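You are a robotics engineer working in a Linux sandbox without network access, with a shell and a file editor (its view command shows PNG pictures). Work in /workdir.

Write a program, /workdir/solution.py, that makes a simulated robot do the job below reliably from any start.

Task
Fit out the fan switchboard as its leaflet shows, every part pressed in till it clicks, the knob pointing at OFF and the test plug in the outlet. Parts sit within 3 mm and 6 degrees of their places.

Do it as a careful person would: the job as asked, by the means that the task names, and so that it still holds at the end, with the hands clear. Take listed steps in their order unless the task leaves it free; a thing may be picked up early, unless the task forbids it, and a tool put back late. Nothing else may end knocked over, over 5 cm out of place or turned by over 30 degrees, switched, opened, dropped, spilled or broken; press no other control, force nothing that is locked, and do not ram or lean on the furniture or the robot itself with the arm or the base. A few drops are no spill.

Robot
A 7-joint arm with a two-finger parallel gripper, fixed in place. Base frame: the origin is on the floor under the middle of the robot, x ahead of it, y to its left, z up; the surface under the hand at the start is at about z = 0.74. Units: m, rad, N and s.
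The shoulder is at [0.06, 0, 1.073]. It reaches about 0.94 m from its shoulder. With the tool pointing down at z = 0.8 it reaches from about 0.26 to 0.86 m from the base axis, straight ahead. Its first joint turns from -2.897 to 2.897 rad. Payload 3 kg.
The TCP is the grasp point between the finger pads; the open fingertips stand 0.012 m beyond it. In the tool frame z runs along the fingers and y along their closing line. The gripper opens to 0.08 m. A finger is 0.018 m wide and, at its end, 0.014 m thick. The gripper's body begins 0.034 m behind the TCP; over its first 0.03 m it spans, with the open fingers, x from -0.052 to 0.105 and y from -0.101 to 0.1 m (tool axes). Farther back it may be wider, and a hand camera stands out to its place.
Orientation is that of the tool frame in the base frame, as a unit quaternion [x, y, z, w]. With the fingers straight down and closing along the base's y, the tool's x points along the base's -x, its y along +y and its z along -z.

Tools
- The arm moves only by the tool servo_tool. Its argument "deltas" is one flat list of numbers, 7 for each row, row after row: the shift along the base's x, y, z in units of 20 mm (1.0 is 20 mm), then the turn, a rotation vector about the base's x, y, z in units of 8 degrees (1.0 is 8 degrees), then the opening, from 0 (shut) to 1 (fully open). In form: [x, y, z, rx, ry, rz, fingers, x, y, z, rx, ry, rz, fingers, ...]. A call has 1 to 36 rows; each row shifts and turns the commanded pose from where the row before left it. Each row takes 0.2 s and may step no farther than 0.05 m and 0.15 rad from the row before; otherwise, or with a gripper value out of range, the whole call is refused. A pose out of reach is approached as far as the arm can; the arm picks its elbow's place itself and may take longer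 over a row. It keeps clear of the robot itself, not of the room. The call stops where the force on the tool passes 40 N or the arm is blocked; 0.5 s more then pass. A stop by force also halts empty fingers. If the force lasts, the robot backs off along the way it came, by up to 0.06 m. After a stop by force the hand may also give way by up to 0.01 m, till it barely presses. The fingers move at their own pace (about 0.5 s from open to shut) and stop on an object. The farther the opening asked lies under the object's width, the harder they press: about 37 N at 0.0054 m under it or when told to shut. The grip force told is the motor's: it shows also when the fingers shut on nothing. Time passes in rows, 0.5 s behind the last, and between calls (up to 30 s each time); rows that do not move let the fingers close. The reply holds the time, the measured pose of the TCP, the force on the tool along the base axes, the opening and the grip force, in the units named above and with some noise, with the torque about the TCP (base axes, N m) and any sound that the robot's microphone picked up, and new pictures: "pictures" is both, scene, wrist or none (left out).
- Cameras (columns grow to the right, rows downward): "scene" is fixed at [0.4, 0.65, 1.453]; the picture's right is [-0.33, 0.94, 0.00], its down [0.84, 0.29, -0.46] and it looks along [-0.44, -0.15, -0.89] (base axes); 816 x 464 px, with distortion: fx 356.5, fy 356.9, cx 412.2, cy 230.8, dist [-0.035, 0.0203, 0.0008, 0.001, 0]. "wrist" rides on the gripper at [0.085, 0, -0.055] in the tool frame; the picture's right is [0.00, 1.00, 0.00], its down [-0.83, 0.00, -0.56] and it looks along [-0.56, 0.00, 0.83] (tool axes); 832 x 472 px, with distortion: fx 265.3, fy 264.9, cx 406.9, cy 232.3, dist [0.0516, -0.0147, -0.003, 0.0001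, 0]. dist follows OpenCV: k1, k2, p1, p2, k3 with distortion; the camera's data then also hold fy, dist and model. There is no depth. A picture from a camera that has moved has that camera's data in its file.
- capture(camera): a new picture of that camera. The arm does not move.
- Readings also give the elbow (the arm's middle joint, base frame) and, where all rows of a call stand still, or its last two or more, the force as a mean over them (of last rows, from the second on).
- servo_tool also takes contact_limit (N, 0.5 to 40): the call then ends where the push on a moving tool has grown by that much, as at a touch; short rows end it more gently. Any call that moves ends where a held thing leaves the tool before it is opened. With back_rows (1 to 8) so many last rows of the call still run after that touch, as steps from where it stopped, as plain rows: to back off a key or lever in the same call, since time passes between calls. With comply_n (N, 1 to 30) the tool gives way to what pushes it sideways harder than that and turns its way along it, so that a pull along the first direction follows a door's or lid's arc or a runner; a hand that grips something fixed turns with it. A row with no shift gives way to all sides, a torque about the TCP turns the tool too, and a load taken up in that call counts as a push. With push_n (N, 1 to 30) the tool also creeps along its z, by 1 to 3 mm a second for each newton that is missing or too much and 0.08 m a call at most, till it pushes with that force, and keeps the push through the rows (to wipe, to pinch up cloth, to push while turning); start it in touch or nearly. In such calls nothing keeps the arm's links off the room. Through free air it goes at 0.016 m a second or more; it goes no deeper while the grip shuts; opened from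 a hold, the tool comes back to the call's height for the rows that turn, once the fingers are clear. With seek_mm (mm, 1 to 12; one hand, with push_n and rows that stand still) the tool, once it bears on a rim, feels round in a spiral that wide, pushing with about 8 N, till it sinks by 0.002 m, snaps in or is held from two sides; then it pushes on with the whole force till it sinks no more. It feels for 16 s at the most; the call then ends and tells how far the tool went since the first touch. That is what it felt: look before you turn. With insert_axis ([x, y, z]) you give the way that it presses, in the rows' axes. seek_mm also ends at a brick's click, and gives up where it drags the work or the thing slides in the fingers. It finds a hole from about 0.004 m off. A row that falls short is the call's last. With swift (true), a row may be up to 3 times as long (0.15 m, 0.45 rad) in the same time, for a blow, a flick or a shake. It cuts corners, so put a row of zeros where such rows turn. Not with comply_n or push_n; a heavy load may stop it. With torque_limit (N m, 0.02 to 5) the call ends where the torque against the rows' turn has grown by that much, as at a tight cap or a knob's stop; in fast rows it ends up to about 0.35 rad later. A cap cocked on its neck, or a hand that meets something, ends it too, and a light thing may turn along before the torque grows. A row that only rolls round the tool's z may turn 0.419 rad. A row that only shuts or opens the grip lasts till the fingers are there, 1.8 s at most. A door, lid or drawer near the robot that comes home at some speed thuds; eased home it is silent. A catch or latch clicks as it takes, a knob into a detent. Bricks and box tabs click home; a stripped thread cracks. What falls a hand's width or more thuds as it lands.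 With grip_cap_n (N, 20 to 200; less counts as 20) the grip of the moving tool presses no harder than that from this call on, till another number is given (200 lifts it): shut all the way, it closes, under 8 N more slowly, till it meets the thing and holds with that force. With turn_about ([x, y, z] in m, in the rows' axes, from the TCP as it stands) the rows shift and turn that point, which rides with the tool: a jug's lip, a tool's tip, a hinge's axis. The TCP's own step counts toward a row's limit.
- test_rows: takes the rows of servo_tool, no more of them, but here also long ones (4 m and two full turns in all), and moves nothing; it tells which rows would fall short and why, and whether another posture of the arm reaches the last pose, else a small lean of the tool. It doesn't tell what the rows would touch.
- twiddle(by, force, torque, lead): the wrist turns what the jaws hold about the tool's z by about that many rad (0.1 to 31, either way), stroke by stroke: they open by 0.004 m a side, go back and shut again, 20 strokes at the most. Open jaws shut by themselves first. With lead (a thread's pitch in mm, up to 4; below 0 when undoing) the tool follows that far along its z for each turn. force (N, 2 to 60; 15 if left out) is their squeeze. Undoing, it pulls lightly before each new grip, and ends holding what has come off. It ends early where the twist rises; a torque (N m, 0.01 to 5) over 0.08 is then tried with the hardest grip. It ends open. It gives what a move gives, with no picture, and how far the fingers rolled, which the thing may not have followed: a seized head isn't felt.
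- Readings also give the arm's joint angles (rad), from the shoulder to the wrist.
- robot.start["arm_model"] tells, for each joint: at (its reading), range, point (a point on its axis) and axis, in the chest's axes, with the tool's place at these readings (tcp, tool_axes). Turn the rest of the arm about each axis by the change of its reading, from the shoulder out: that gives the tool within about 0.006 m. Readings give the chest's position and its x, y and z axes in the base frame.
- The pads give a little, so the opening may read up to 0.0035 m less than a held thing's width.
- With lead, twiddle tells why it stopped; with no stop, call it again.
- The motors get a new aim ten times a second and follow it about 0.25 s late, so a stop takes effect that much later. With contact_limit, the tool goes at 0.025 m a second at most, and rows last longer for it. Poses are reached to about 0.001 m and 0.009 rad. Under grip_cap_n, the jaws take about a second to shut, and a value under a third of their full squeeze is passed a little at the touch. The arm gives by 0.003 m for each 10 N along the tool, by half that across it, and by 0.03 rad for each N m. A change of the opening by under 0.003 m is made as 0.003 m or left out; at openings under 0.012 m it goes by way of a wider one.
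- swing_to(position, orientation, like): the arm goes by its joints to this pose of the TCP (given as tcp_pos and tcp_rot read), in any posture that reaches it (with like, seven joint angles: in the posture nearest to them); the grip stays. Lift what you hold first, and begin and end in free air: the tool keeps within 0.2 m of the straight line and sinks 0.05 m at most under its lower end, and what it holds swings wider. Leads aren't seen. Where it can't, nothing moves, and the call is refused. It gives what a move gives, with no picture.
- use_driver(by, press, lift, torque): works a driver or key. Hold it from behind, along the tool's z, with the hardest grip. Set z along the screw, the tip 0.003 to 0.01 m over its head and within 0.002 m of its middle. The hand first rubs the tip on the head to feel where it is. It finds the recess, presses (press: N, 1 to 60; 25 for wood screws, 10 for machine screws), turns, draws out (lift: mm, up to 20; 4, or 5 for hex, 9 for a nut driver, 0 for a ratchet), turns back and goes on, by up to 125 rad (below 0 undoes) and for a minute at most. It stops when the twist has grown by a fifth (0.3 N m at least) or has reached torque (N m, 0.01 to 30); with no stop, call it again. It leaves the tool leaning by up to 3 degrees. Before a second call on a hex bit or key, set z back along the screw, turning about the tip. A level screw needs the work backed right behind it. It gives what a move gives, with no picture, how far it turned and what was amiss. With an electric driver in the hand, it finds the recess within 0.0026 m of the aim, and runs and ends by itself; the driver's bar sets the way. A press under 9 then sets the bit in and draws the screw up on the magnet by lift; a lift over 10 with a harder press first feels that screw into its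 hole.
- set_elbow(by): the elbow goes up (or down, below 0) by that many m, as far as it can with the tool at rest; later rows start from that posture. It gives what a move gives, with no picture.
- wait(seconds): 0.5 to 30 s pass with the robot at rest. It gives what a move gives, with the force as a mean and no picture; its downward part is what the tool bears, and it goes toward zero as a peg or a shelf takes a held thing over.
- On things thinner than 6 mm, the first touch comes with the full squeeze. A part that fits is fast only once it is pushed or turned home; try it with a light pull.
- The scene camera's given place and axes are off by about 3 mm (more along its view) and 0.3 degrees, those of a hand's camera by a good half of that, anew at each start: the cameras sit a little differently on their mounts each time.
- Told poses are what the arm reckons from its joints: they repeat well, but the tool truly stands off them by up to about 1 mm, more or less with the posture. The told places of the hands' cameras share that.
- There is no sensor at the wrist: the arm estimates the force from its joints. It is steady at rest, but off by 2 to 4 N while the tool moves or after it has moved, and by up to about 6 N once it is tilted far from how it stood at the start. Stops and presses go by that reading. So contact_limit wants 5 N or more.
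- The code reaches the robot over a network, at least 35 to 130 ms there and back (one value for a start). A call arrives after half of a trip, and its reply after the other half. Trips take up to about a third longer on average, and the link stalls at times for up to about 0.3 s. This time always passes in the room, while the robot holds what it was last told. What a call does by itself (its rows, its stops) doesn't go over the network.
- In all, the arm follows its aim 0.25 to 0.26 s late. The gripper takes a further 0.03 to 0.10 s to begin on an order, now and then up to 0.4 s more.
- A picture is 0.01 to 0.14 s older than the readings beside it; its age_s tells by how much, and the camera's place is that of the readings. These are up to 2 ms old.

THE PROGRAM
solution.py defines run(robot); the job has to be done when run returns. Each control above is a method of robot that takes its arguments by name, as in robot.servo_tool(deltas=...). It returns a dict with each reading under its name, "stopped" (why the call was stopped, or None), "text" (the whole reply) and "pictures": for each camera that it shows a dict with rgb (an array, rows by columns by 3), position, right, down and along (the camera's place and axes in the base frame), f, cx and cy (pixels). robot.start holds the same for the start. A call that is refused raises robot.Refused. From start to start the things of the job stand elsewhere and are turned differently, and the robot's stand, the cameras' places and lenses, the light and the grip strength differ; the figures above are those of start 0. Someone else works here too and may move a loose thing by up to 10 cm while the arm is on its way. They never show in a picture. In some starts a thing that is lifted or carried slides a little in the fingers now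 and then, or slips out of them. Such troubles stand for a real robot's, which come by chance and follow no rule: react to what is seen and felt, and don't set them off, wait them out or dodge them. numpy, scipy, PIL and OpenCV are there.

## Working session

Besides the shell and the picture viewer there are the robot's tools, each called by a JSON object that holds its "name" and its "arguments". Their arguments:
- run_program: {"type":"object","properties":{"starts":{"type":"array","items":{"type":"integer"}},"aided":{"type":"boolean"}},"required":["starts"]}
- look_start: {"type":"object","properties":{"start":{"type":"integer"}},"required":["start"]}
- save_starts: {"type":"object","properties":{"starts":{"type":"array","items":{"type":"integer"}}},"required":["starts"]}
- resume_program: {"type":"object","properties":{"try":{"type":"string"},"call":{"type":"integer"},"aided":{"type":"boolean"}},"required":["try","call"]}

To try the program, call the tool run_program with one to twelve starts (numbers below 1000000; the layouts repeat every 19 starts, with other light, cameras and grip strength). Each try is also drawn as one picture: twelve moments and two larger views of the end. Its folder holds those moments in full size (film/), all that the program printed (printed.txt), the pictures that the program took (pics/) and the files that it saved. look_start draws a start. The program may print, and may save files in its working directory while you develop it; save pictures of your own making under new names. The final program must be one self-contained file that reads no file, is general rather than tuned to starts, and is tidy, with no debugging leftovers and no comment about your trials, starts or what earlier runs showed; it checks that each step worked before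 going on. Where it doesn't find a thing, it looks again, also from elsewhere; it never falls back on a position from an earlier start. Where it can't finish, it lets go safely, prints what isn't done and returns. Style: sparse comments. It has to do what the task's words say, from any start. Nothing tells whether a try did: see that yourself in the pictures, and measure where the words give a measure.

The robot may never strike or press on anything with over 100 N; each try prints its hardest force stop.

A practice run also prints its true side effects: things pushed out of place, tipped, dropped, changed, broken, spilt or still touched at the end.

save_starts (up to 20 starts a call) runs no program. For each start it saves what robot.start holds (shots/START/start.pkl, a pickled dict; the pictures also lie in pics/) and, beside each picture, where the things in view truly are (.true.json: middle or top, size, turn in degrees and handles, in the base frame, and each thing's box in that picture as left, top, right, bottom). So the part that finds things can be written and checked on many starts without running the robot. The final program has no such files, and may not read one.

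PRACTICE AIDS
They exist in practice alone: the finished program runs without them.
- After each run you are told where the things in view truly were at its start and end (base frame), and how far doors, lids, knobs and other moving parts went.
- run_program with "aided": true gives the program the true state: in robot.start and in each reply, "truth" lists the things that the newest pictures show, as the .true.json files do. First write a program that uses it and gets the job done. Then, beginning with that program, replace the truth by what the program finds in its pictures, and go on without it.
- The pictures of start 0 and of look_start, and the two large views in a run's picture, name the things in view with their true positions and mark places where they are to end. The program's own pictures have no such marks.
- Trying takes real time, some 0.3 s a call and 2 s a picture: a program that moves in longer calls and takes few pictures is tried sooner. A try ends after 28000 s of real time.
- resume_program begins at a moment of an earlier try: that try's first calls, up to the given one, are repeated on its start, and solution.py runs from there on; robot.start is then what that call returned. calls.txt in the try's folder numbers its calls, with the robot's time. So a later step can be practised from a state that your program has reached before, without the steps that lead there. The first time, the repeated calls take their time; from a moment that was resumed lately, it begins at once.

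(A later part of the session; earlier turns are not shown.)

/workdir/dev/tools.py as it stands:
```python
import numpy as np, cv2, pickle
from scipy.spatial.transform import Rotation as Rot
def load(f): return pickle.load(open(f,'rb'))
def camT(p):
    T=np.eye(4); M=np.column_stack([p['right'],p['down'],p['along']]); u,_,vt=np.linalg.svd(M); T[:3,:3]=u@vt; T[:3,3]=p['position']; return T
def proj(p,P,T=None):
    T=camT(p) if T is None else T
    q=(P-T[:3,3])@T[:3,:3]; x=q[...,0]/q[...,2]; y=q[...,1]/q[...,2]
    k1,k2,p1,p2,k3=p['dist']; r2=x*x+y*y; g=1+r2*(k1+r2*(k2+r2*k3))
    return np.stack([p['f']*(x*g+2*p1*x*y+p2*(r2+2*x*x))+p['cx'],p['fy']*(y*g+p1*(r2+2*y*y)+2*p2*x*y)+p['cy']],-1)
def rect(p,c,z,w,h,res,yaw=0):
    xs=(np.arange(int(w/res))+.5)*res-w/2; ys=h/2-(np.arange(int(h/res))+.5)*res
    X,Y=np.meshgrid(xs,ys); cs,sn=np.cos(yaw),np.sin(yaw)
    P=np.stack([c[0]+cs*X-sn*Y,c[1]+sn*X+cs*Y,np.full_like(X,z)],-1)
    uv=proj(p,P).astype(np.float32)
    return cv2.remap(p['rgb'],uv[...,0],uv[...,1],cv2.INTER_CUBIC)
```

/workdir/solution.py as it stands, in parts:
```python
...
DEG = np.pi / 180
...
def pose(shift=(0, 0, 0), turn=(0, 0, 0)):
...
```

View /workdir/v/a.png

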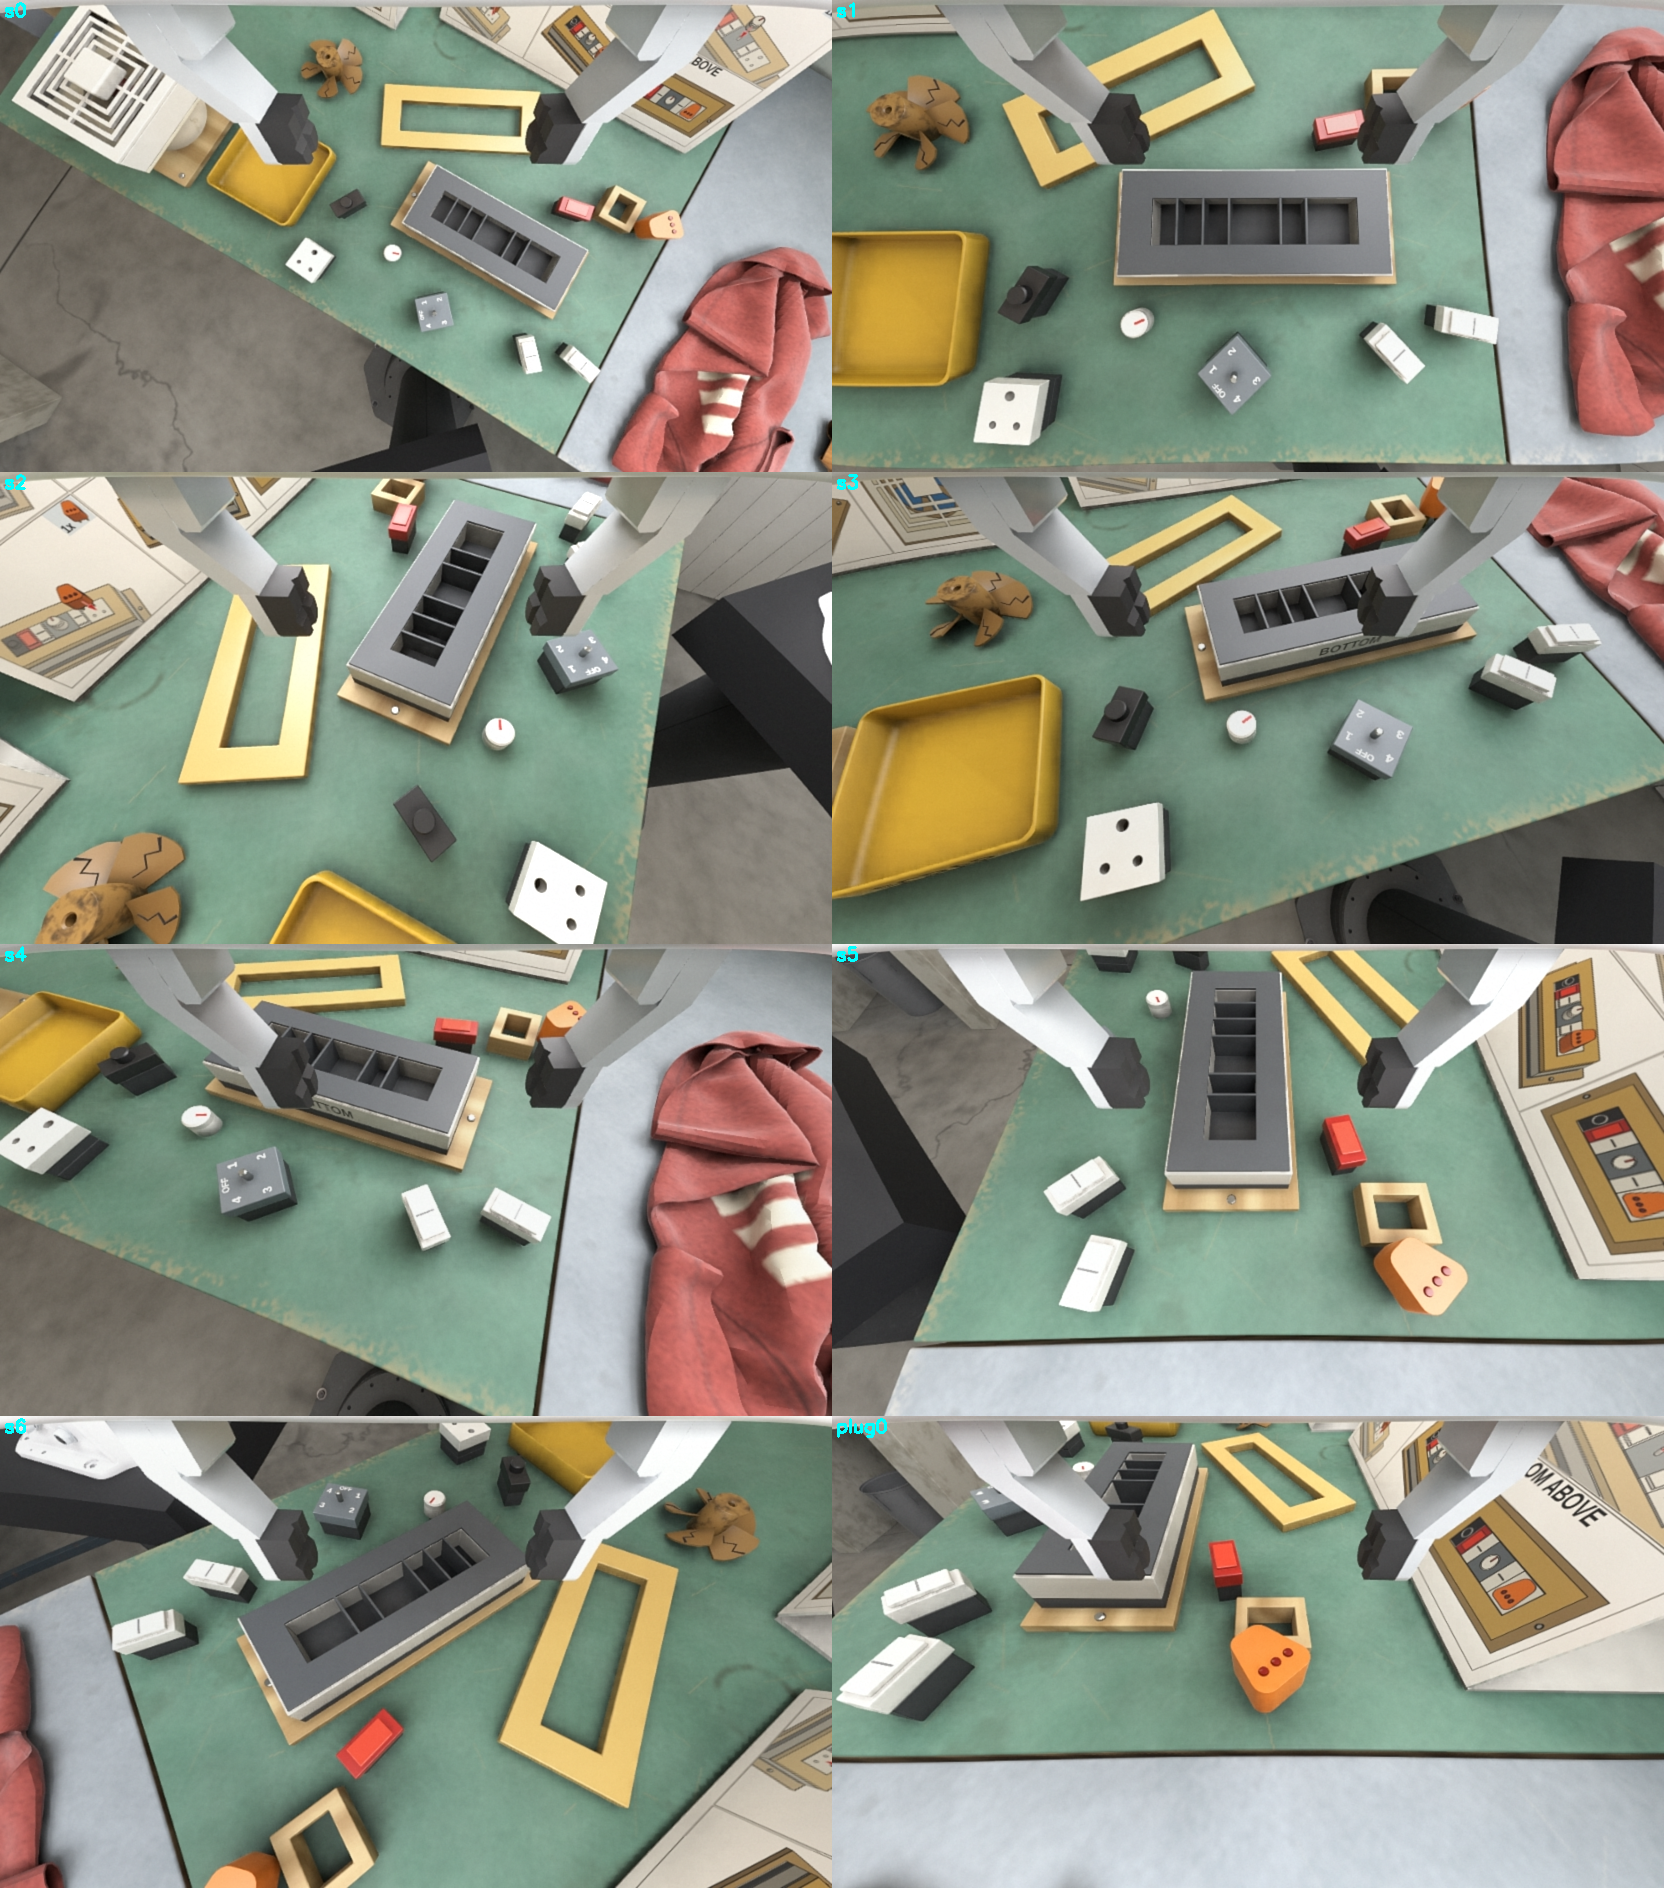

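```bash
cd /workdir; sed -i 's/shot(a,f.s{k+1}.); print(.*$/shot(a,f"s{k+1}")/; s/^    print(B\[:3,3\].*$//' solution.py; tail -18 solution.py
```

```text
    if not ok or norm(a.tool[:3,3]-T[:3,3])>0.003: print('short',a.state['text'])
def run(robot):
    a=Arm(robot); p=a.tool[:3,3]; az=np.arctan2(p[1],p[0])
    a.move(hand_pose([*(p[:2]*0.5/norm(p[:2])),1.05],az,-30*DEG),rest=1)
    t=shot(a,'s0')['truth']+robot.start['truth']
    tray=[x for x in t if 'tray' in x['name'] and 'yaw' in x]
    if not tray:
        a.move(hand_pose([0.5*np.cos(az+.5),0.5*np.sin(az+.5),1.05],az+.5,-30*DEG),rest=1); tray=[x for x in shot(a,'s0b')['truth'] if 'tray' in x['name']]
    y=tray[0]['yaw']*DEG
    if abs(y+135*DEG)<0.01 or True: B=pose([*tray[0]['centre'][:2],0.78],Z*y)@pose([0.32,0.07,0])

    for k,(c,h,pt) in enumerate([((0,-0.04,0.23),90,-28),((-0.2,-0.06,0.19),25,-12),((-0.12,-0.17,0.18),75,-10),((0.14,-0.17,0.18),110,-10),((0.2,0.02,0.18),180,-12),((0.06,0.13,0.19),235,-12)]):
        camgo(a,apply(B,np.array(c)),y+h*DEG,pt); shot(a,f"s{k+1}")
    t=[x for x in shot(a,'s7')['truth']+robot.start['truth'] if 'plug' in x['name']][0]
    c=np.array(t['centre'])
    for k,h in enumerate([180,110,40]):
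        T=hand_pose([*c[:2],0.85],y+h*DEG); yb=apply(inv(B),c)[1]
        T=nudged(T,-B[:3,1]*max(0,yb-0.12)); a.move(T,rest=1); shot(a,f'plug{k}')
```

{"name": "run_program", "arguments": {"starts": [0,3,4,5,6,7,8,9,10], "aided": true}}

```text
start 0: the program ran to its end; ended at 29 s after 21 calls; force stops 0; side effects: none; picture: runs/010_start0/film.png
truly, at the start (base frame, m): black fuse module middle [0.301, 0.614, 0.758], turned 48.0 degrees; red lamp module middle [0.411, 0.535, 0.755], turned 127.0 degrees; white switch module middle [0.177, 0.364, 0.756], turned -118.0 degrees; grey regulator module middle [0.351, 0.345, 0.759], turned -158.0 degrees; white switch module middle [0.35, 0.273, 0.756], turned 125.0 degrees; white outlet module middle [0.273, 0.346, 0.754], turned -86.0 degrees; cover frame middle [0.101, 0.578, 0.745], turned 18.0 degrees; speed knob middle [0.061, 0.318, 0.749], turned 138.0 degrees; orange test plug middle [0.413, 0.664, 0.756], turned 14.0 degrees; cracked impeller middle [-0.093, 0.57, 0.756], turned 0.0 degrees; yellow scrap tray middle [-0.085, 0.395, 0.752], turned 0.0 degrees; white grille middle [-0.26, 0.385, 0.822], turned 0.0 degrees; exhaust fan leaflet middle [-0.26, 0.769, 0.873], turned 0.0 degrees; switchboard leaflet middle [0.207, 0.783, 0.873], turned 0.0 degrees
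truly, at the end (base frame, m): black fuse module middle [0.301, 0.614, 0.758], turned 48.0 degrees; red lamp module middle [0.411, 0.535, 0.755], turned 127.0 degrees; white switch module middle [0.177, 0.364, 0.756], turned -118.0 degrees; white switch module middle [0.35, 0.273, 0.756], turned 125.0 degrees; white outlet module middle [0.273, 0.346, 0.754], turned -86.0 degrees; cover frame middle [0.101, 0.578, 0.745], turned 18.0 degrees; speed knob middle [0.061, 0.318, 0.749], turned 138.0 degrees; orange test plug middle [0.413, 0.664, 0.756], turned 14.0 degrees; red t-shirt middle [0.608, 0.462, 0.757], its own corners (two of the hem, then the upper outer ends) [[0.667, 0.558, 0.757], [0.521, 0.499, 0.753], [0.555, 0.287, 0.761], [0.646, 0.331, 0.784]], the middle of its top edge [0.648, 0.416, 0.741], 36% lying open; switchboard leaflet middle [0.207, 0.783, 0.873], turned 0.0 degrees

start 3: the program ran to its end; ended at 25 s after 21 calls; force stops 0; side effects: none; picture: runs/010_start3/film.png
truly, at the start (base frame, m): black fuse module middle [0.373, -0.394, 0.758], turned 2.0 degrees; red lamp module middle [0.264, -0.278, 0.755], turned -60.0 degrees; white switch module middle [0.347, -0.298, 0.756], turned -146.0 degrees; grey regulator module middle [0.432, -0.448, 0.759], turned 6.0 degrees; white switch module middle [0.44, -0.162, 0.756], turned -140.0 degrees; white outlet module middle [0.548, -0.109, 0.754], turned -18.0 degrees; cover frame middle [0.641, -0.334, 0.745], turned -133.0 degrees; speed knob middle [0.732, -0.369, 0.749], turned -47.0 degrees; orange test plug middle [0.548, -0.485, 0.763], turned -4.0 degrees; yellow scrap tray middle [0.693, -0.007, 0.752], turned -135.0 degrees; cracked impeller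 middle [0.822, -0.125, 0.756], turned -135.0 degrees; white grille middle [0.81, 0.124, 0.822], turned -135.0 degrees
truly, at the end (base frame, m): black fuse module middle [0.373, -0.394, 0.758], turned 2.0 degrees; red lamp module middle [0.264, -0.278, 0.755], turned -60.0 degrees; white switch module middle [0.347, -0.298, 0.756], turned -146.0 degrees; grey regulator module middle [0.432, -0.448, 0.759], turned 6.0 degrees; white switch module middle [0.44, -0.162, 0.756], turned -140.0 degrees; white outlet module middle [0.548, -0.109, 0.754], turned -18.0 degrees; cover frame middle [0.641, -0.334, 0.745], turned -133.0 degrees; speed knob middle [0.732, -0.369, 0.749], turned -47.0 degrees; orange test plug middle [0.548, -0.485, 0.763], turned -4.0 degrees; switchboard leaflet middle [0.754, -0.541, 0.873], turned -135.0 degrees; red t-shirt middle [0.25, -0.545, 0.757], its own corners (two of the hem, then the upper outer ends) [[0.277, -0.654, 0.757], [0.338, -0.51, 0.753], [0.164, -0.383, 0.761], [0.13, -0.479, 0.784]], the middle of its top edge [0.189, -0.54, 0.741], 36% lying open

start 4: the program ran to its end; ended at 29 s after 23 calls; force stops 0; side effects: none; picture: runs/010_start4/film.png
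truly, at the start (base frame, m): black fuse module middle [0.107, 0.603, 0.758], turned -138.0 degrees; red lamp module middle [0.425, 0.408, 0.755], turned 178.0 degrees; white switch module middle [0.053, 0.448, 0.756], turned -124.0 degrees; grey regulator module middle [0.353, 0.285, 0.759], turned 123.0 degrees; white switch module middle [0.038, 0.556, 0.756], turned 102.0 degrees; white outlet module middle [0.123, 0.39, 0.754], turned 85.0 degrees; cover frame middle [0.302, 0.657, 0.745], turned -43.0 degrees; speed knob middle [0.075, 0.52, 0.749], turned -45.0 degrees; orange test plug middle [0.459, 0.531, 0.761], turned -76.0 degrees; red t-shirt middle [0.509, 0.215, 0.757], its own corners (two of the hem, then the upper outer ends) [[0.619, 0.241, 0.757], [0.474, 0.302, 0.753], [0.348, 0.128, 0.761], [0.444, 0.095, 0.784]], the middle of its top edge [0.504, 0.154, 0.741], 36% lying open
truly, at the end (base frame, m): black fuse module middle [0.107, 0.603, 0.758], turned -138.0 degrees; red lamp module middle [0.425, 0.408, 0.755], turned 178.0 degrees; white switch module middle [0.053, 0.448, 0.756], turned -124.0 degrees; grey regulator module middle [0.353, 0.285, 0.759], turned 123.0 degrees; white switch module middle [0.038, 0.556, 0.756], turned 102.0 degrees; white outlet module middle [0.123, 0.39, 0.754], turned 85.0 degrees; cover frame middle [0.302, 0.657, 0.745], turned -43.0 degrees; speed knob middle [0.075, 0.52, 0.749], turned -45.0 degrees; orange test plug middle [0.459, 0.531, 0.761], turned -76.0 degrees; switchboard leaflet middle [0.46, 0.763, 0.873], turned -41.0 degrees; red t-shirt middle [0.509, 0.215, 0.757], its own corners (two of the hem, then the upper outer ends) [[0.619, 0.241, 0.757], [0.474, 0.302, 0.753], [0.348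, 0.128, 0.761], [0.444, 0.095, 0.784]], the middle of its top edge [0.504, 0.154, 0.741], 36% lying open

start 5: the program ran to its end; ended at 25 s after 21 calls; force stops 0; side effects: none; picture: runs/010_start5/film.png
truly, at the start (base frame, m): black fuse module middle [0.53, 0.095, 0.758], turned -22.0 degrees; red lamp module middle [0.529, 0.325, 0.755], turned -2.0 degrees; white switch module middle [0.495, 0.177, 0.756], turned 127.0 degrees; grey regulator module middle [0.628, -0.012, 0.759], turned 82.0 degrees; white switch module middle [0.481, 0.351, 0.756], turned 158.0 degrees; white outlet module middle [0.726, 0.373, 0.754], turned -47.0 degrees; cover frame middle [0.764, 0.183, 0.745], turned -88.0 degrees; speed knob middle [0.481, 0.258, 0.749], turned 68.0 degrees; orange test plug middle [0.786, 0.013, 0.762], turned 165.0 degrees; yellow scrap tray middle [0.545, 0.485, 0.752], turned -90.0 degrees
truly, at the end (base frame, m): black fuse module middle [0.53, 0.095, 0.758], turned -22.0 degrees; red lamp module middle [0.529, 0.325, 0.755], turned -2.0 degrees; white switch module middle [0.495, 0.177, 0.756], turned 127.0 degrees; grey regulator module middle [0.628, -0.012, 0.759], turned 82.0 degrees; white switch module middle [0.481, 0.351, 0.756], turned 158.0 degrees; white outlet module middle [0.726, 0.373, 0.754], turned -47.0 degrees; cover frame middle [0.764, 0.183, 0.745], turned -88.0 degrees; speed knob middle [0.481, 0.258, 0.749], turned 68.0 degrees; orange test plug middle [0.786, 0.013, 0.762], turned 165.0 degrees; switchboard leaflet middle [0.943, 0.159, 0.873], turned -93.0 degrees; red t-shirt middle [0.612, -0.208, 0.757], its own corners (two of the hem, then the upper outer ends)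 [[0.708, -0.267, 0.757], [0.649, -0.122, 0.753], [0.437, -0.155, 0.761], [0.481, -0.247, 0.784]], the middle of its top edge [0.565, -0.248, 0.741], 36% lying open

start 6: the program ran to its end; ended at 26 s after 21 calls; force stops 0; side effects: none; picture: runs/010_start6/film.png
truly, at the start (base frame, m): black fuse module middle [0.163, 0.317, 0.758], turned 137.0 degrees; red lamp module middle [0.485, 0.499, 0.755], turned 81.0 degrees; white switch module middle [0.228, 0.297, 0.756], turned -5.0 degrees; grey regulator module middle [0.282, 0.25, 0.759], turned -175.0 degrees; white switch module middle [0.142, 0.404, 0.756], turned 57.0 degrees; white outlet module middle [0.042, 0.5, 0.754], turned 125.0 degrees; cover frame middle [0.347, 0.597, 0.745], turned -34.0 degrees; speed knob middle [0.19, 0.673, 0.749], turned -73.0 degrees; orange test plug middle [0.396, 0.376, 0.761], turned 143.0 degrees; yellow scrap tray middle [-0.028, 0.658, 0.752], turned -45.0 degrees
truly, at the end (base frame, m): black fuse module middle [0.163, 0.317, 0.758], turned 137.0 degrees; red lamp module middle [0.485, 0.499, 0.755], turned 81.0 degrees; white switch module middle [0.228, 0.297, 0.756], turned -5.0 degrees; grey regulator module middle [0.282, 0.25, 0.759], turned -175.0 degrees; white switch module middle [0.142, 0.404, 0.756], turned 57.0 degrees; white outlet module middle [0.042, 0.5, 0.754], turned 125.0 degrees; cover frame middle [0.347, 0.597, 0.745], turned -34.0 degrees; speed knob middle [0.19, 0.673, 0.749], turned -73.0 degrees; orange test plug middle [0.396, 0.376, 0.761], turned 143.0 degrees; red t-shirt middle [0.509, 0.215, 0.757], its own corners (two of the hem, then the upper outer ends) [[0.619, 0.241, 0.757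], [0.474, 0.302, 0.753], [0.348, 0.128, 0.761], [0.444, 0.095, 0.784]], the middle of its top edge [0.504, 0.154, 0.741], 36% lying open; switchboard leaflet middle [0.48, 0.75, 0.873], turned -46.0 degrees

start 7: the program crashed; ended at 4 s after 4 calls; force stops 0; side effects: none; picture: runs/010_start7/film.png
truly, at the start (base frame, m): black fuse module middle [0.479, 0.341, 0.758], turned -164.0 degrees; red lamp module middle [0.275, 0.381, 0.755], turned 43.0 degrees; white switch module middle [0.344, 0.353, 0.756], turned -53.0 degrees; grey regulator module middle [0.439, 0.23, 0.759], turned -103.0 degrees; white switch module middle [0.389, 0.289, 0.756], turned -25.0 degrees; white outlet module middle [0.198, 0.477, 0.754], turned -118.0 degrees; cover frame middle [0.412, 0.654, 0.745], turned -50.0 degrees; speed knob middle [0.278, 0.629, 0.749], turned -135.0 degrees; orange test plug middle [0.589, 0.513, 0.763], turned 104.0 degrees; red t-shirt middle [0.651, 0.215, 0.757], its own corners (two of the hem, then the upper outer ends) [[0.76, 0.241, 0.757], [0.616, 0.302, 0.753], [0.489, 0.128, 0.761], [0.585, 0.095, 0.784]], the middle of its top edge [0.646, 0.154, 0.741], 36% lying open
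truly, at the end (base frame, m): black fuse module middle [0.479, 0.341, 0.758], turned -164.0 degrees; red lamp module middle [0.275, 0.381, 0.755], turned 43.0 degrees; white switch module middle [0.344, 0.353, 0.756], turned -53.0 degrees; grey regulator module middle [0.439, 0.23, 0.759], turned -103.0 degrees; white switch module middle [0.389, 0.289, 0.756], turned -25.0 degrees; white outlet module middle [0.198, 0.477, 0.754], turned -118.0 degrees; cover frame middle [0.412, 0.654, 0.745], turned -50.0 degrees; speed knob middle [0.278, 0.629, 0.749], turned -135.0 degrees; orange test plug middle [0.589, 0.513, 0.763], turned 104.0 degrees; red t-shirt middle [0.651, 0.215, 0.757], its own corners (two of the hem, then the upper outer ends) [[0.76, 0.241, 0.757], [0.616, 0.302, 0.753], [0.489, 0.128, 0.761], [0.585, 0.095, 0.784]], the middle of its top edge [0.646, 0.154, 0.741], 36% lying open
Traceback (most recent call last):
  File "solution.py", line 156, in run
    y=tray[0]['yaw']*DEG
      ~~~~^^^
IndexError: list index out of range

start 8: the program ran to its end; ended at 26 s after 21 calls; force stops 0; side effects: none; picture: runs/010_start8/film.png
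truly, at the start (base frame, m): black fuse module middle [0.426, 0.271, 0.758], turned 26.0 degrees; red lamp module middle [0.419, 0.122, 0.755], turned 81.0 degrees; white switch module middle [0.394, 0.191, 0.756], turned 128.0 degrees; grey regulator module middle [0.598, 0.051, 0.759], turned -114.0 degrees; white switch module middle [0.393, 0.434, 0.756], turned -61.0 degrees; white outlet module middle [0.446, 0.361, 0.754], turned 112.0 degrees; cover frame middle [0.712, 0.307, 0.745], turned -97.0 degrees; speed knob middle [0.529, 0.41, 0.749], turned 84.0 degrees; orange test plug middle [0.724, 0.1, 0.763], turned 59.0 degrees; yellow scrap tray middle [0.495, 0.535, 0.752], turned -90.0 degrees
truly, at the end (base frame, m): black fuse module middle [0.426, 0.271, 0.758], turned 26.0 degrees; red lamp module middle [0.419, 0.122, 0.755], turned 81.0 degrees; white switch module middle [0.394, 0.191, 0.756], turned 128.0 degrees; grey regulator module middle [0.598, 0.051, 0.759], turned -114.0 degrees; white switch module middle [0.393, 0.434, 0.756], turned -61.0 degrees; white outlet module middle [0.446, 0.361, 0.754], turned 112.0 degrees; cover frame middle [0.712, 0.307, 0.745], turned -97.0 degrees; speed knob middle [0.529, 0.41, 0.749], turned 84.0 degrees; orange test plug middle [0.724, 0.1, 0.763], turned 59.0 degrees; switchboard leaflet middle [0.911, 0.223, 0.873], turned -87.0 degrees; red t-shirt middle [0.562, -0.158, 0.757], its own corners (two of the hem, then the upper outer ends) [[0.658, -0.217, 0.757], [0.599, -0.072, 0.753], [0.387, -0.105, 0.761], [0.431, -0.197, 0.784]], the middle of its top edge [0.515, -0.198, 0.741], 36% lying open

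start 9: the program ran to its end; ended at 27 s after 21 calls; force stops 0; side effects: none; picture: runs/010_start9/film.png
truly, at the start (base frame, m): black fuse module middle [0.215, 0.359, 0.758], turned 98.0 degrees; red lamp module middle [0.19, 0.439, 0.755], turned -136.0 degrees; white switch module middle [0.27, 0.404, 0.756], turned 28.0 degrees; grey regulator module middle [0.339, 0.299, 0.759], turned 156.0 degrees; white switch module middle [0.057, 0.495, 0.756], turned 14.0 degrees; white outlet module middle [0.209, 0.625, 0.754], turned -145.0 degrees; cover frame middle [0.381, 0.599, 0.745], turned -49.0 degrees; speed knob middle [0.156, 0.49, 0.749], turned -174.0 degrees; orange test plug middle [0.491, 0.376, 0.761], turned -108.0 degrees; yellow scrap tray middle [0.042, 0.658, 0.752], turned -45.0 degrees; white grille middle [-0.088, 0.774, 0.822], turned -45.0 degrees; red spinner nut middle [-0.088, 0.774, 0.815], turned -45.0 degrees
truly, at the end (base frame, m): black fuse module middle [0.215, 0.359, 0.758], turned 98.0 degrees; red lamp module middle [0.19, 0.439, 0.755], turned -136.0 degrees; white switch module middle [0.27, 0.404, 0.756], turned 28.0 degrees; grey regulator module middle [0.339, 0.299, 0.759], turned 156.0 degrees; white switch module middle [0.057, 0.495, 0.756], turned 14.0 degrees; white outlet module middle [0.209, 0.625, 0.754], turned -145.0 degrees; cover frame middle [0.381, 0.599, 0.745], turned -49.0 degrees; speed knob middle [0.156, 0.49, 0.749], turned -174.0 degrees; orange test plug middle [0.491, 0.376, 0.761], turned -108.0 degrees; red t-shirt middle [0.58, 0.215, 0.757], its own corners (two of the hem, then the upper outer ends) [[0.689, 0.241, 0.757], [0.545, 0.302, 0.753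], [0.418, 0.128, 0.761], [0.514, 0.095, 0.784]], the middle of its top edge [0.575, 0.154, 0.741], 36% lying open; switchboard leaflet middle [0.508, 0.736, 0.873], turned -46.0 degrees

start 10: the program ran to its end; ended at 28 s after 21 calls; force stops 0; side effects: none; picture: runs/010_start10/film.png
truly, at the start (base frame, m): black fuse module middle [0.032, 0.71, 0.758], turned -3.0 degrees; red lamp module middle [0.449, 0.396, 0.755], turned -114.0 degrees; white switch module middle [0.379, 0.441, 0.756], turned -84.0 degrees; grey regulator module middle [0.414, 0.624, 0.759], turned -169.0 degrees; white switch module middle [0.352, 0.393, 0.756], turned -103.0 degrees; white outlet module middle [0.26, 0.433, 0.754], turned -179.0 degrees; cover frame middle [0.194, 0.698, 0.745], turned -4.0 degrees; speed knob middle [0.023, 0.506, 0.749], turned -148.0 degrees; orange test plug middle [0.357, 0.74, 0.762], turned -167.0 degrees; white grille middle [-0.26, 0.485, 0.822], turned 0.0 degrees; yellow scrap tray middle [-0.085, 0.495, 0.752], turned 0.0 degrees; cracked impeller middle [-0.093, 0.67, 0.756], turned 0.0 degrees
truly, at the end (base frame, m): black fuse module middle [0.032, 0.71, 0.758], turned -3.0 degrees; red lamp module middle [0.449, 0.396, 0.755], turned -114.0 degrees; white switch module middle [0.379, 0.441, 0.756], turned -84.0 degrees; grey regulator module middle [0.414, 0.624, 0.759], turned -169.0 degrees; white switch module middle [0.352, 0.393, 0.756], turned -103.0 degrees; white outlet module middle [0.26, 0.433, 0.754], turned -179.0 degrees; cover frame middle [0.194, 0.698, 0.745], turned -4.0 degrees; speed knob middle [0.023, 0.506, 0.749], turned -148.0 degrees; orange test plug middle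 [0.357, 0.74, 0.762], turned -167.0 degrees; switchboard leaflet middle [0.188, 0.918, 0.873], turned -4.0 degrees; red t-shirt middle [0.608, 0.562, 0.757], its own corners (two of the hem, then the upper outer ends) [[0.666, 0.658, 0.757], [0.521, 0.599, 0.753], [0.555, 0.387, 0.761], [0.646, 0.431, 0.784]], the middle of its top edge [0.648, 0.516, 0.741], 36% lying open
```

```bash
cd /workdir; python3 - <<'E'
s=open('solution.py').read()
a=s.index("    if not tray:"); b=s.index("    for k,(c,h,pt)")
s=s[:a]+'''    if tray:
        y=tray[0]['yaw']*DEG; B=pose([*tray[0]['centre'][:2],0.78],Z*y)@pose([0.32,0.07,0])
    else:
        sh=[x for x in t if 'shirt' in x['name']][0]; key=[k for k in sh if 'corners' in k][0]
        d=np.array(sh[key][0])-sh['centre']; y=round((np.arctan2(d[1],d[0])-np.arctan2(.096,.059))/(45*DEG))*45*DEG
        if y>0: y-=2*np.pi
        B=pose([*sh['centre'][:2],0.78],Z*y)@pose([-0.373,0.003,0])
'''+s[b:]
open('solution.py','w').write(s)
import pickle
p=pickle.load(open('runs/009_start1/s1.pkl','rb'))
for t in p['truth']:
    if 'shirt' in t['name'] or 'plug' in t['name']: print(t)
E
```

```text
{'name': 'orange test plug', 'centre': [0.403, -0.43, 0.761], 'size': [0.038, 0.04, 0.043], 'yaw': -4.0, 'tilt': 0, 'foot_top_z': [0.74, 0.783]}
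{'name': 'red t-shirt', 'centre': [0.18, -0.474, 0.757], 'corners': [[0.113, -0.288, 0.747], [0.045, -0.423, 0.754], [0.201, -0.635, 0.744], [0.333, -0.599, 0.753]], 'top_z': 0.797, 'own_corners': [[0.206, -0.583, 0.757], [0.267, -0.439, 0.753], [0.093, -0.312, 0.761], [0.06, -0.408, 0.784]], 'lies_open': 0.36, 'neck': [0.119, -0.469, 0.741]}
```

```bash
cd /workdir; sed -i "s/key=\[k for k in sh if 'corners' in k\]\[0\]/key='own_corners'/" solution.py; grep -n "key=" solution.py
```

```text
157:        sh=[x for x in t if 'shirt' in x['name']][0]; key='own_corners'
```

{"name": "run_program", "arguments": {"starts": [7,11,12,13,14,15,16,17,18], "aided": true}}

```text
start 7: the program ran to its end; ended at 25 s after 21 calls; force stops 0; side effects: none; picture: runs/011_start7/film.png
truly, at the start (base frame, m): black fuse module middle [0.479, 0.341, 0.758], turned -164.0 degrees; red lamp module middle [0.275, 0.381, 0.755], turned 43.0 degrees; white switch module middle [0.344, 0.353, 0.756], turned -53.0 degrees; grey regulator module middle [0.439, 0.23, 0.759], turned -103.0 degrees; white switch module middle [0.389, 0.289, 0.756], turned -25.0 degrees; white outlet module middle [0.198, 0.477, 0.754], turned -118.0 degrees; cover frame middle [0.412, 0.654, 0.745], turned -50.0 degrees; speed knob middle [0.278, 0.629, 0.749], turned -135.0 degrees; orange test plug middle [0.589, 0.513, 0.763], turned 104.0 degrees; red t-shirt middle [0.651, 0.215, 0.757], its own corners (two of the hem, then the upper outer ends) [[0.76, 0.241, 0.757], [0.616, 0.302, 0.753], [0.489, 0.128, 0.761], [0.585, 0.095, 0.784]], the middle of its top edge [0.646, 0.154, 0.741], 36% lying open
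truly, at the end (base frame, m): black fuse module middle [0.479, 0.341, 0.758], turned -164.0 degrees; red lamp module middle [0.275, 0.381, 0.755], turned 43.0 degrees; white switch module middle [0.344, 0.353, 0.756], turned -53.0 degrees; grey regulator module middle [0.439, 0.23, 0.759], turned -103.0 degrees; white switch module middle [0.389, 0.289, 0.756], turned -25.0 degrees; white outlet module middle [0.198, 0.477, 0.754], turned -118.0 degrees; cover frame middle [0.412, 0.654, 0.745], turned -50.0 degrees; speed knob middle [0.278, 0.629, 0.749], turned -135.0 degrees; orange test plug middle [0.589, 0.513, 0.763], turned 104.0 degrees; switchboard leaflet middle [0.603, 0.733, 0.873], turned -41.0 degrees; red t-shirt middle [0.651, 0.215, 0.757], its own corners (two of the hem, then the upper outer ends) [[0.76, 0.241, 0.757], [0.616, 0.302, 0.753], [0.489, 0.128, 0.761], [0.585, 0.095, 0.784]], the middle of its top edge [0.646, 0.154, 0.741], 36% lying open

start 11: the program ran to its end; ended at 26 s after 21 calls; force stops 0; side effects: none; picture: runs/011_start11/film.png
truly, at the start (base frame, m): black fuse module middle [0.557, -0.013, 0.759], turned 176.0 degrees; red lamp module middle [0.308, 0.052, 0.755], turned -164.0 degrees; white switch module middle [0.374, -0.017, 0.756], turned -96.0 degrees; grey regulator module middle [0.33, 0.174, 0.759], turned -44.0 degrees; white switch module middle [0.34, 0.281, 0.756], turned -33.0 degrees; white outlet module middle [0.342, 0.355, 0.754], turned -178.0 degrees; cover frame middle [0.617, 0.242, 0.745], turned -96.0 degrees; speed knob middle [0.464, 0.344, 0.749], turned 72.0 degrees; orange test plug middle [0.65, 0.062, 0.761], turned -146.0 degrees; yellow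 scrap tray middle [0.395, 0.485, 0.752], turned -90.0 degrees; white grille middle [0.385, 0.66, 0.822], turned -90.0 degrees; red spinner nut middle [0.385, 0.66, 0.815], turned -90.0 degrees
truly, at the end (base frame, m): black fuse module middle [0.557, -0.013, 0.759], turned 176.0 degrees; red lamp module middle [0.308, 0.052, 0.755], turned -164.0 degrees; white switch module middle [0.374, -0.017, 0.756], turned -96.0 degrees; grey regulator module middle [0.33, 0.174, 0.759], turned -44.0 degrees; white switch module middle [0.34, 0.281, 0.756], turned -33.0 degrees; white outlet module middle [0.342, 0.355, 0.754], turned -178.0 degrees; cover frame middle [0.617, 0.242, 0.745], turned -96.0 degrees; speed knob middle [0.464, 0.344, 0.749], turned 72.0 degrees; orange test plug middle [0.65, 0.062, 0.761], turned -146.0 degrees; switchboard leaflet middle [0.816, 0.219, 0.873], turned -87.0 degrees; red t-shirt middle [0.462, -0.208, 0.757], its own corners (two of the hem, then the upper outer ends) [[0.558, -0.267, 0.757], [0.499, -0.122, 0.753], [0.287, -0.155, 0.761], [0.331, -0.247, 0.784]], the middle of its top edge [0.415, -0.248, 0.741], 36% lying open

start 12: the program ran to its end; ended at 26 s after 21 calls; force stops 0; side effects: none; picture: runs/011_start12/film.png
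truly, at the start (base frame, m): black fuse module middle [0.37, 0.417, 0.758], turned -38.0 degrees; red lamp module middle [0.153, 0.482, 0.755], turned -16.0 degrees; white switch module middle [0.252, 0.381, 0.756], turned 97.0 degrees; grey regulator module middle [0.075, 0.519, 0.759], turned 165.0 degrees; white switch module middle [0.203, 0.419, 0.756], turned -68.0 degrees; white outlet module middle [-0.001, 0.591, 0.754], turned -116.0 degrees; cover frame middle [0.312, 0.715, 0.745], turned 121.0 degrees; speed knob middle [0.084, 0.678, 0.749], turned -141.0 degrees; orange test plug middle [0.439, 0.482, 0.761], turned -118.0 degrees; red t-shirt middle [0.509, 0.285, 0.757], its own corners (two of the hem, then the upper outer ends) [[0.619, 0.312, 0.757], [0.474, 0.373, 0.753], [0.348, 0.199, 0.761], [0.444, 0.166, 0.784]], the middle of its top edge [0.504, 0.224, 0.741], 36% lying open
truly, at the end (base frame, m): black fuse module middle [0.37, 0.417, 0.758], turned -38.0 degrees; red lamp module middle [0.153, 0.482, 0.755], turned -16.0 degrees; white switch module middle [0.252, 0.381, 0.756], turned 97.0 degrees; grey regulator module middle [0.075, 0.519, 0.759], turned 165.0 degrees; white switch module middle [0.203, 0.419, 0.756], turned -68.0 degrees; white outlet module middle [-0.001, 0.591, 0.754], turned -116.0 degrees; cover frame middle [0.312, 0.715, 0.745], turned 121.0 degrees; speed knob middle [0.084, 0.678, 0.749], turned -141.0 degrees; orange test plug middle [0.439, 0.482, 0.761], turned -118.0 degrees; red t-shirt middle [0.509, 0.285, 0.757], its own corners (two of the hem, then the upper outer ends) [[0.619, 0.312, 0.757], [0.474, 0.373, 0.753], [0.348, 0.199, 0.761], [0.444, 0.166, 0.784]], the middle of its top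 edge [0.504, 0.224, 0.741], 36% lying open; switchboard leaflet middle [0.492, 0.813, 0.873], turned -42.0 degrees

start 13: the program ran to its end; ended at 27 s after 21 calls; force stops 0; side effects: none; picture: runs/011_start13/film.png
truly, at the start (base frame, m): black fuse module middle [0.227, 0.343, 0.758], turned -21.0 degrees; red lamp module middle [0.156, 0.348, 0.755], turned 126.0 degrees; white switch module middle [0.111, 0.453, 0.756], turned 167.0 degrees; grey regulator module middle [0.329, 0.318, 0.759], turned -106.0 degrees; white switch module middle [0.031, 0.502, 0.756], turned -43.0 degrees; white outlet module middle [0.182, 0.75, 0.754], turned -153.0 degrees; cover frame middle [0.347, 0.591, 0.745], turned 122.0 degrees; speed knob middle [0.116, 0.706, 0.749], turned -119.0 degrees; orange test plug middle [0.458, 0.436, 0.762], turned -137.0 degrees; yellow scrap tray middle [-0.028, 0.658, 0.752], turned -45.0 degrees; white grille middle [-0.159, 0.774, 0.822], turned -45.0 degrees; red spinner nut middle [-0.159, 0.774, 0.815], turned -45.0 degrees
truly, at the end (base frame, m): black fuse module middle [0.227, 0.343, 0.758], turned -21.0 degrees; red lamp module middle [0.156, 0.348, 0.755], turned 126.0 degrees; white switch module middle [0.111, 0.453, 0.756], turned 167.0 degrees; grey regulator module middle [0.329, 0.318, 0.759], turned -106.0 degrees; white switch module middle [0.031, 0.502, 0.756], turned -43.0 degrees; white outlet module middle [0.182, 0.75, 0.754], turned -153.0 degrees; cover frame middle [0.347, 0.591, 0.745], turned 122.0 degrees; speed knob middle [0.116, 0.706, 0.749], turned -119.0 degrees; orange test plug middle [0.458, 0.436, 0.762], turned -137.0 degrees; red t-shirt middle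 [0.509, 0.215, 0.757], its own corners (two of the hem, then the upper outer ends) [[0.619, 0.241, 0.757], [0.474, 0.302, 0.753], [0.348, 0.128, 0.761], [0.444, 0.095, 0.784]], the middle of its top edge [0.504, 0.154, 0.741], 36% lying open; switchboard leaflet middle [0.477, 0.745, 0.873], turned -49.0 degrees

start 14: the program ran to its end; ended at 27 s after 21 calls; force stops 0; side effects: none; picture: runs/011_start14/film.png
truly, at the start (base frame, m): black fuse module middle [0.057, 0.459, 0.758], turned -97.0 degrees; red lamp module middle [0.174, 0.355, 0.755], turned 45.0 degrees; white switch module middle [0.158, 0.427, 0.756], turned 158.0 degrees; grey regulator module middle [0.382, 0.414, 0.759], turned 77.0 degrees; white switch module middle [0.244, 0.344, 0.756], turned 41.0 degrees; white outlet module middle [-0.007, 0.511, 0.754], turned 137.0 degrees; cover frame middle [0.289, 0.692, 0.745], turned -52.0 degrees; speed knob middle [0.102, 0.725, 0.749], turned -5.0 degrees; orange test plug middle [0.433, 0.559, 0.761], turned 50.0 degrees; red t-shirt middle [0.474, 0.25, 0.757], its own corners (two of the hem, then the upper outer ends) [[0.583, 0.277, 0.757], [0.439, 0.338, 0.753], [0.312, 0.164, 0.761], [0.408, 0.13, 0.784]], the middle of its top edge [0.469, 0.189, 0.741], 36% lying open; switchboard leaflet middle [0.464, 0.771, 0.873], turned -46.0 degrees
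truly, at the end (base frame, m): black fuse module middle [0.057, 0.459, 0.758], turned -97.0 degrees; red lamp module middle [0.174, 0.355, 0.755], turned 45.0 degrees; white switch module middle [0.158, 0.427, 0.756], turned 158.0 degrees; grey regulator module middle [0.382, 0.414, 0.759], turned 77.0 degrees; white switch module middle [0.244, 0.344, 0.756], turned 41.0 degrees; white outlet module middle [-0.007, 0.511, 0.754], turned 137.0 degrees; cover frame middle [0.289, 0.692, 0.745], turned -52.0 degrees; speed knob middle [0.102, 0.725, 0.749], turned -5.0 degrees; orange test plug middle [0.433, 0.559, 0.761], turned 50.0 degrees; switchboard leaflet middle [0.464, 0.771, 0.873], turned -46.0 degrees; red t-shirt middle [0.474, 0.25, 0.757], its own corners (two of the hem, then the upper outer ends) [[0.583, 0.277, 0.757], [0.439, 0.338, 0.753], [0.312, 0.164, 0.761], [0.408, 0.13, 0.784]], the middle of its top edge [0.469, 0.189, 0.741], 36% lying open

start 15: the program ran to its end; ended at 25 s after 21 calls; force stops 0; side effects: none; picture: runs/011_start15/film.png
truly, at the start (base frame, m): black fuse module middle [0.39, 0.001, 0.758], turned 35.0 degrees; red lamp module middle [0.556, -0.055, 0.755], turned -65.0 degrees; white switch module middle [0.353, 0.172, 0.756], turned 117.0 degrees; grey regulator module middle [0.489, -0.088, 0.759], turned -6.0 degrees; white switch module middle [0.637, 0.34, 0.756], turned -36.0 degrees; white outlet module middle [0.374, 0.287, 0.754], turned 9.0 degrees; cover frame middle [0.674, 0.171, 0.745], turned -92.0 degrees; speed knob middle [0.59, 0.278, 0.749], turned -176.0 degrees; orange test plug middle [0.621, -0.046, 0.763], turned 94.0 degrees; yellow scrap tray middle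 [0.445, 0.435, 0.752], turned -90.0 degrees; cracked impeller middle [0.62, 0.443, 0.756], turned -90.0 degrees; white grille middle [0.435, 0.61, 0.822], turned -90.0 degrees; red spinner nut middle [0.435, 0.61, 0.815], turned -90.0 degrees
truly, at the end (base frame, m): black fuse module middle [0.39, 0.001, 0.758], turned 35.0 degrees; red lamp module middle [0.556, -0.055, 0.755], turned -65.0 degrees; white switch module middle [0.353, 0.172, 0.756], turned 117.0 degrees; grey regulator module middle [0.489, -0.088, 0.759], turned -6.0 degrees; white switch module middle [0.637, 0.34, 0.756], turned -36.0 degrees; white outlet module middle [0.374, 0.287, 0.754], turned 9.0 degrees; cover frame middle [0.674, 0.171, 0.745], turned -92.0 degrees; speed knob middle [0.59, 0.278, 0.749], turned -176.0 degrees; orange test plug middle [0.621, -0.046, 0.763], turned 94.0 degrees; red t-shirt middle [0.512, -0.258, 0.757], its own corners (two of the hem, then the upper outer ends) [[0.608, -0.317, 0.757], [0.549, -0.172, 0.753], [0.337, -0.205, 0.761], [0.381, -0.297, 0.784]], the middle of its top edge [0.465, -0.298, 0.741], 36% lying open; switchboard leaflet middle [0.863, 0.121, 0.873], turned -86.0 degrees

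start 16: the program ran to its end; ended at 26 s after 21 calls; force stops 0; side effects: none; picture: runs/011_start16/film.png
truly, at the start (base frame, m): black fuse module middle [0.393, 0.388, 0.758], turned 165.0 degrees; red lamp module middle [0.203, 0.369, 0.755], turned 98.0 degrees; white switch module middle [0.173, 0.706, 0.756], turned -114.0 degrees; grey regulator module middle [0.282, 0.273, 0.759], turned 169.0 degrees; white switch module middle [0.098, 0.51, 0.756], turned -55.0 degrees; white outlet module middle [0.063, 0.567, 0.754], turned -142.0 degrees; cover frame middle [0.364, 0.623, 0.745], turned -42.0 degrees; speed knob middle [0.159, 0.428, 0.749], turned -101.0 degrees; orange test plug middle [0.448, 0.432, 0.761], turned -102.0 degrees; red t-shirt middle [0.545, 0.25, 0.757], its own corners (two of the hem, then the upper outer ends) [[0.654, 0.277, 0.757], [0.51, 0.338, 0.753], [0.383, 0.164, 0.761], [0.479, 0.13, 0.784]], the middle of its top edge [0.54, 0.189, 0.741], 36% lying open
truly, at the end (base frame, m): black fuse module middle [0.393, 0.388, 0.758], turned 165.0 degrees; red lamp module middle [0.203, 0.369, 0.755], turned 98.0 degrees; white switch module middle [0.173, 0.706, 0.756], turned -114.0 degrees; white switch module middle [0.098, 0.51, 0.756], turned -55.0 degrees; white outlet module middle [0.063, 0.567, 0.754], turned -142.0 degrees; cover frame middle [0.364, 0.623, 0.745], turned -42.0 degrees; speed knob middle [0.159, 0.428, 0.749], turned -101.0 degrees; orange test plug middle [0.448, 0.432, 0.761], turned -102.0 degrees; red t-shirt middle [0.545, 0.25, 0.757], its own corners (two of the hem, then the upper outer ends) [[0.654, 0.277, 0.757], [0.51, 0.338, 0.753], [0.383, 0.164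, 0.761], [0.479, 0.13, 0.784]], the middle of its top edge [0.54, 0.189, 0.741], 36% lying open; switchboard leaflet middle [0.473, 0.761, 0.873], turned -45.0 degrees

start 17: the program ran to its end; ended at 28 s after 21 calls; force stops 0; side effects: none; picture: runs/011_start17/film.png
truly, at the start (base frame, m): black fuse module middle [0.144, 0.458, 0.758], turned -50.0 degrees; red lamp module middle [0.5, 0.497, 0.755], turned -99.0 degrees; white switch module middle [0.187, 0.337, 0.756], turned -73.0 degrees; grey regulator module middle [0.426, 0.462, 0.759], turned -148.0 degrees; white switch module middle [0.036, 0.617, 0.756], turned -141.0 degrees; white outlet module middle [0.074, 0.669, 0.754], turned -132.0 degrees; cover frame middle [0.276, 0.65, 0.745], turned -40.0 degrees; speed knob middle [0.065, 0.476, 0.749], turned 8.0 degrees; orange test plug middle [0.441, 0.571, 0.761], turned 141.0 degrees; yellow scrap tray middle [-0.064, 0.693, 0.752], turned -45.0 degrees
truly, at the end (base frame, m): black fuse module middle [0.144, 0.458, 0.758], turned -50.0 degrees; red lamp module middle [0.5, 0.497, 0.755], turned -99.0 degrees; white switch module middle [0.187, 0.337, 0.756], turned -73.0 degrees; grey regulator module middle [0.426, 0.462, 0.759], turned -148.0 degrees; white switch module middle [0.036, 0.617, 0.756], turned -141.0 degrees; white outlet module middle [0.074, 0.669, 0.754], turned -132.0 degrees; cover frame middle [0.276, 0.65, 0.745], turned -40.0 degrees; speed knob middle [0.065, 0.476, 0.749], turned 8.0 degrees; orange test plug middle [0.441, 0.571, 0.761], turned 141.0 degrees; switchboard leaflet middle [0.42, 0.789, 0.873], turned -46.0 degrees; red t-shirt middle [0.474, 0.25, 0.757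], its own corners (two of the hem, then the upper outer ends) [[0.583, 0.277, 0.757], [0.439, 0.338, 0.753], [0.312, 0.164, 0.761], [0.408, 0.13, 0.784]], the middle of its top edge [0.469, 0.189, 0.741], 36% lying open

start 18: the program ran to its end; ended at 28 s after 21 calls; force stops 0; side effects: none; picture: runs/011_start18/film.png
truly, at the start (base frame, m): black fuse module middle [0.302, 0.341, 0.758], turned 109.0 degrees; red lamp module middle [0.376, 0.373, 0.755], turned -152.0 degrees; white switch module middle [0.136, 0.585, 0.756], turned 75.0 degrees; grey regulator module middle [0.244, 0.422, 0.759], turned -145.0 degrees; white switch module middle [0.501, 0.504, 0.756], turned 21.0 degrees; white outlet module middle [0.093, 0.663, 0.754], turned -78.0 degrees; cover frame middle [0.388, 0.734, 0.745], turned -45.0 degrees; speed knob middle [0.268, 0.734, 0.749], turned 177.0 degrees; orange test plug middle [0.41, 0.445, 0.761], turned 89.0 degrees; yellow scrap tray middle [0.007, 0.764, 0.752], turned -45.0 degrees
truly, at the end (base frame, m): black fuse module middle [0.302, 0.341, 0.758], turned 109.0 degrees; red lamp module middle [0.376, 0.373, 0.755], turned -152.0 degrees; white switch module middle [0.136, 0.585, 0.756], turned 75.0 degrees; grey regulator module middle [0.244, 0.422, 0.759], turned -145.0 degrees; white switch module middle [0.501, 0.504, 0.756], turned 21.0 degrees; white outlet module middle [0.093, 0.663, 0.754], turned -78.0 degrees; cover frame middle [0.388, 0.734, 0.745], turned -45.0 degrees; speed knob middle [0.268, 0.734, 0.749], turned 177.0 degrees; orange test plug middle [0.41, 0.445, 0.761], turned 89.0 degrees; red t-shirt middle [0.545, 0.321, 0.757], its own corners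 (two of the hem, then the upper outer ends) [[0.654, 0.347, 0.757], [0.51, 0.408, 0.753], [0.383, 0.234, 0.761], [0.479, 0.201, 0.784]], the middle of its top edge [0.54, 0.26, 0.741], 36% lying open; switchboard leaflet middle [0.531, 0.84, 0.873], turned -47.0 degrees
```

```bash
cd /workdir; mkdir -p data; for r in runs/009_* runs/010_* runs/011_*; do n=${r##*start}; if [ -f $r/plug2.pkl ]; then ln -sfn ../$r data/$n; fi; done; ls data; cat runs/01[01]*/printed.txt | grep -v '^$' | head -20
cat > dev/plugsheet.py <<'E'
import sys; sys.path.insert(0,'/workdir/dev')
from tools import *
ims=[]
for n in range(19):
    row=[]
    for name in ['s5','s6','plug0','plug1','plug2']:
        p=load(f'/workdir/data/{n}/{name}.pkl')
        t=[x for x in load(f'/workdir/shots/{n}/start.pkl').get('truth',[]) if 'plug' in x['name']] or [x for nm in ['s5','s7','plug0','plug1'] for x in load(f'/workdir/data/{n}/{nm}.pkl')['truth'] if 'plug' in x['name']]
        uv=proj(p,np.array(t[0]['centre']))
        im=cv2.getRectSubPix(p['rgb'],(140,140),tuple(map(float,uv)))[::-1,::-1,::-1]
        im=cv2.resize(im,None,fx=1.3,fy=1.3,interpolation=cv2.INTER_CUBIC); row.append(im)
    row=np.hstack(row); cv2.putText(row,f"{n} t{t[0]['tilt']}",(2,14),0,.55,(255,255,0),2); ims.append(row)
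ims.append(ims[0]*0)
cv2.imwrite('/workdir/v/a.png',np.hstack([np.vstack(ims[:10]),np.vstack(ims[10:])]))
E
python3 dev/plugsheet.py
```

```text
0
1
10
11
12
13
14
15
16
17
18
2
3
4
5
6
7
8
9
Traceback (most recent call last):
  File "solution.py", line 156, in run
    y=tray[0]['yaw']*DEG
      ~~~~^^^
IndexError: list index out of range
```

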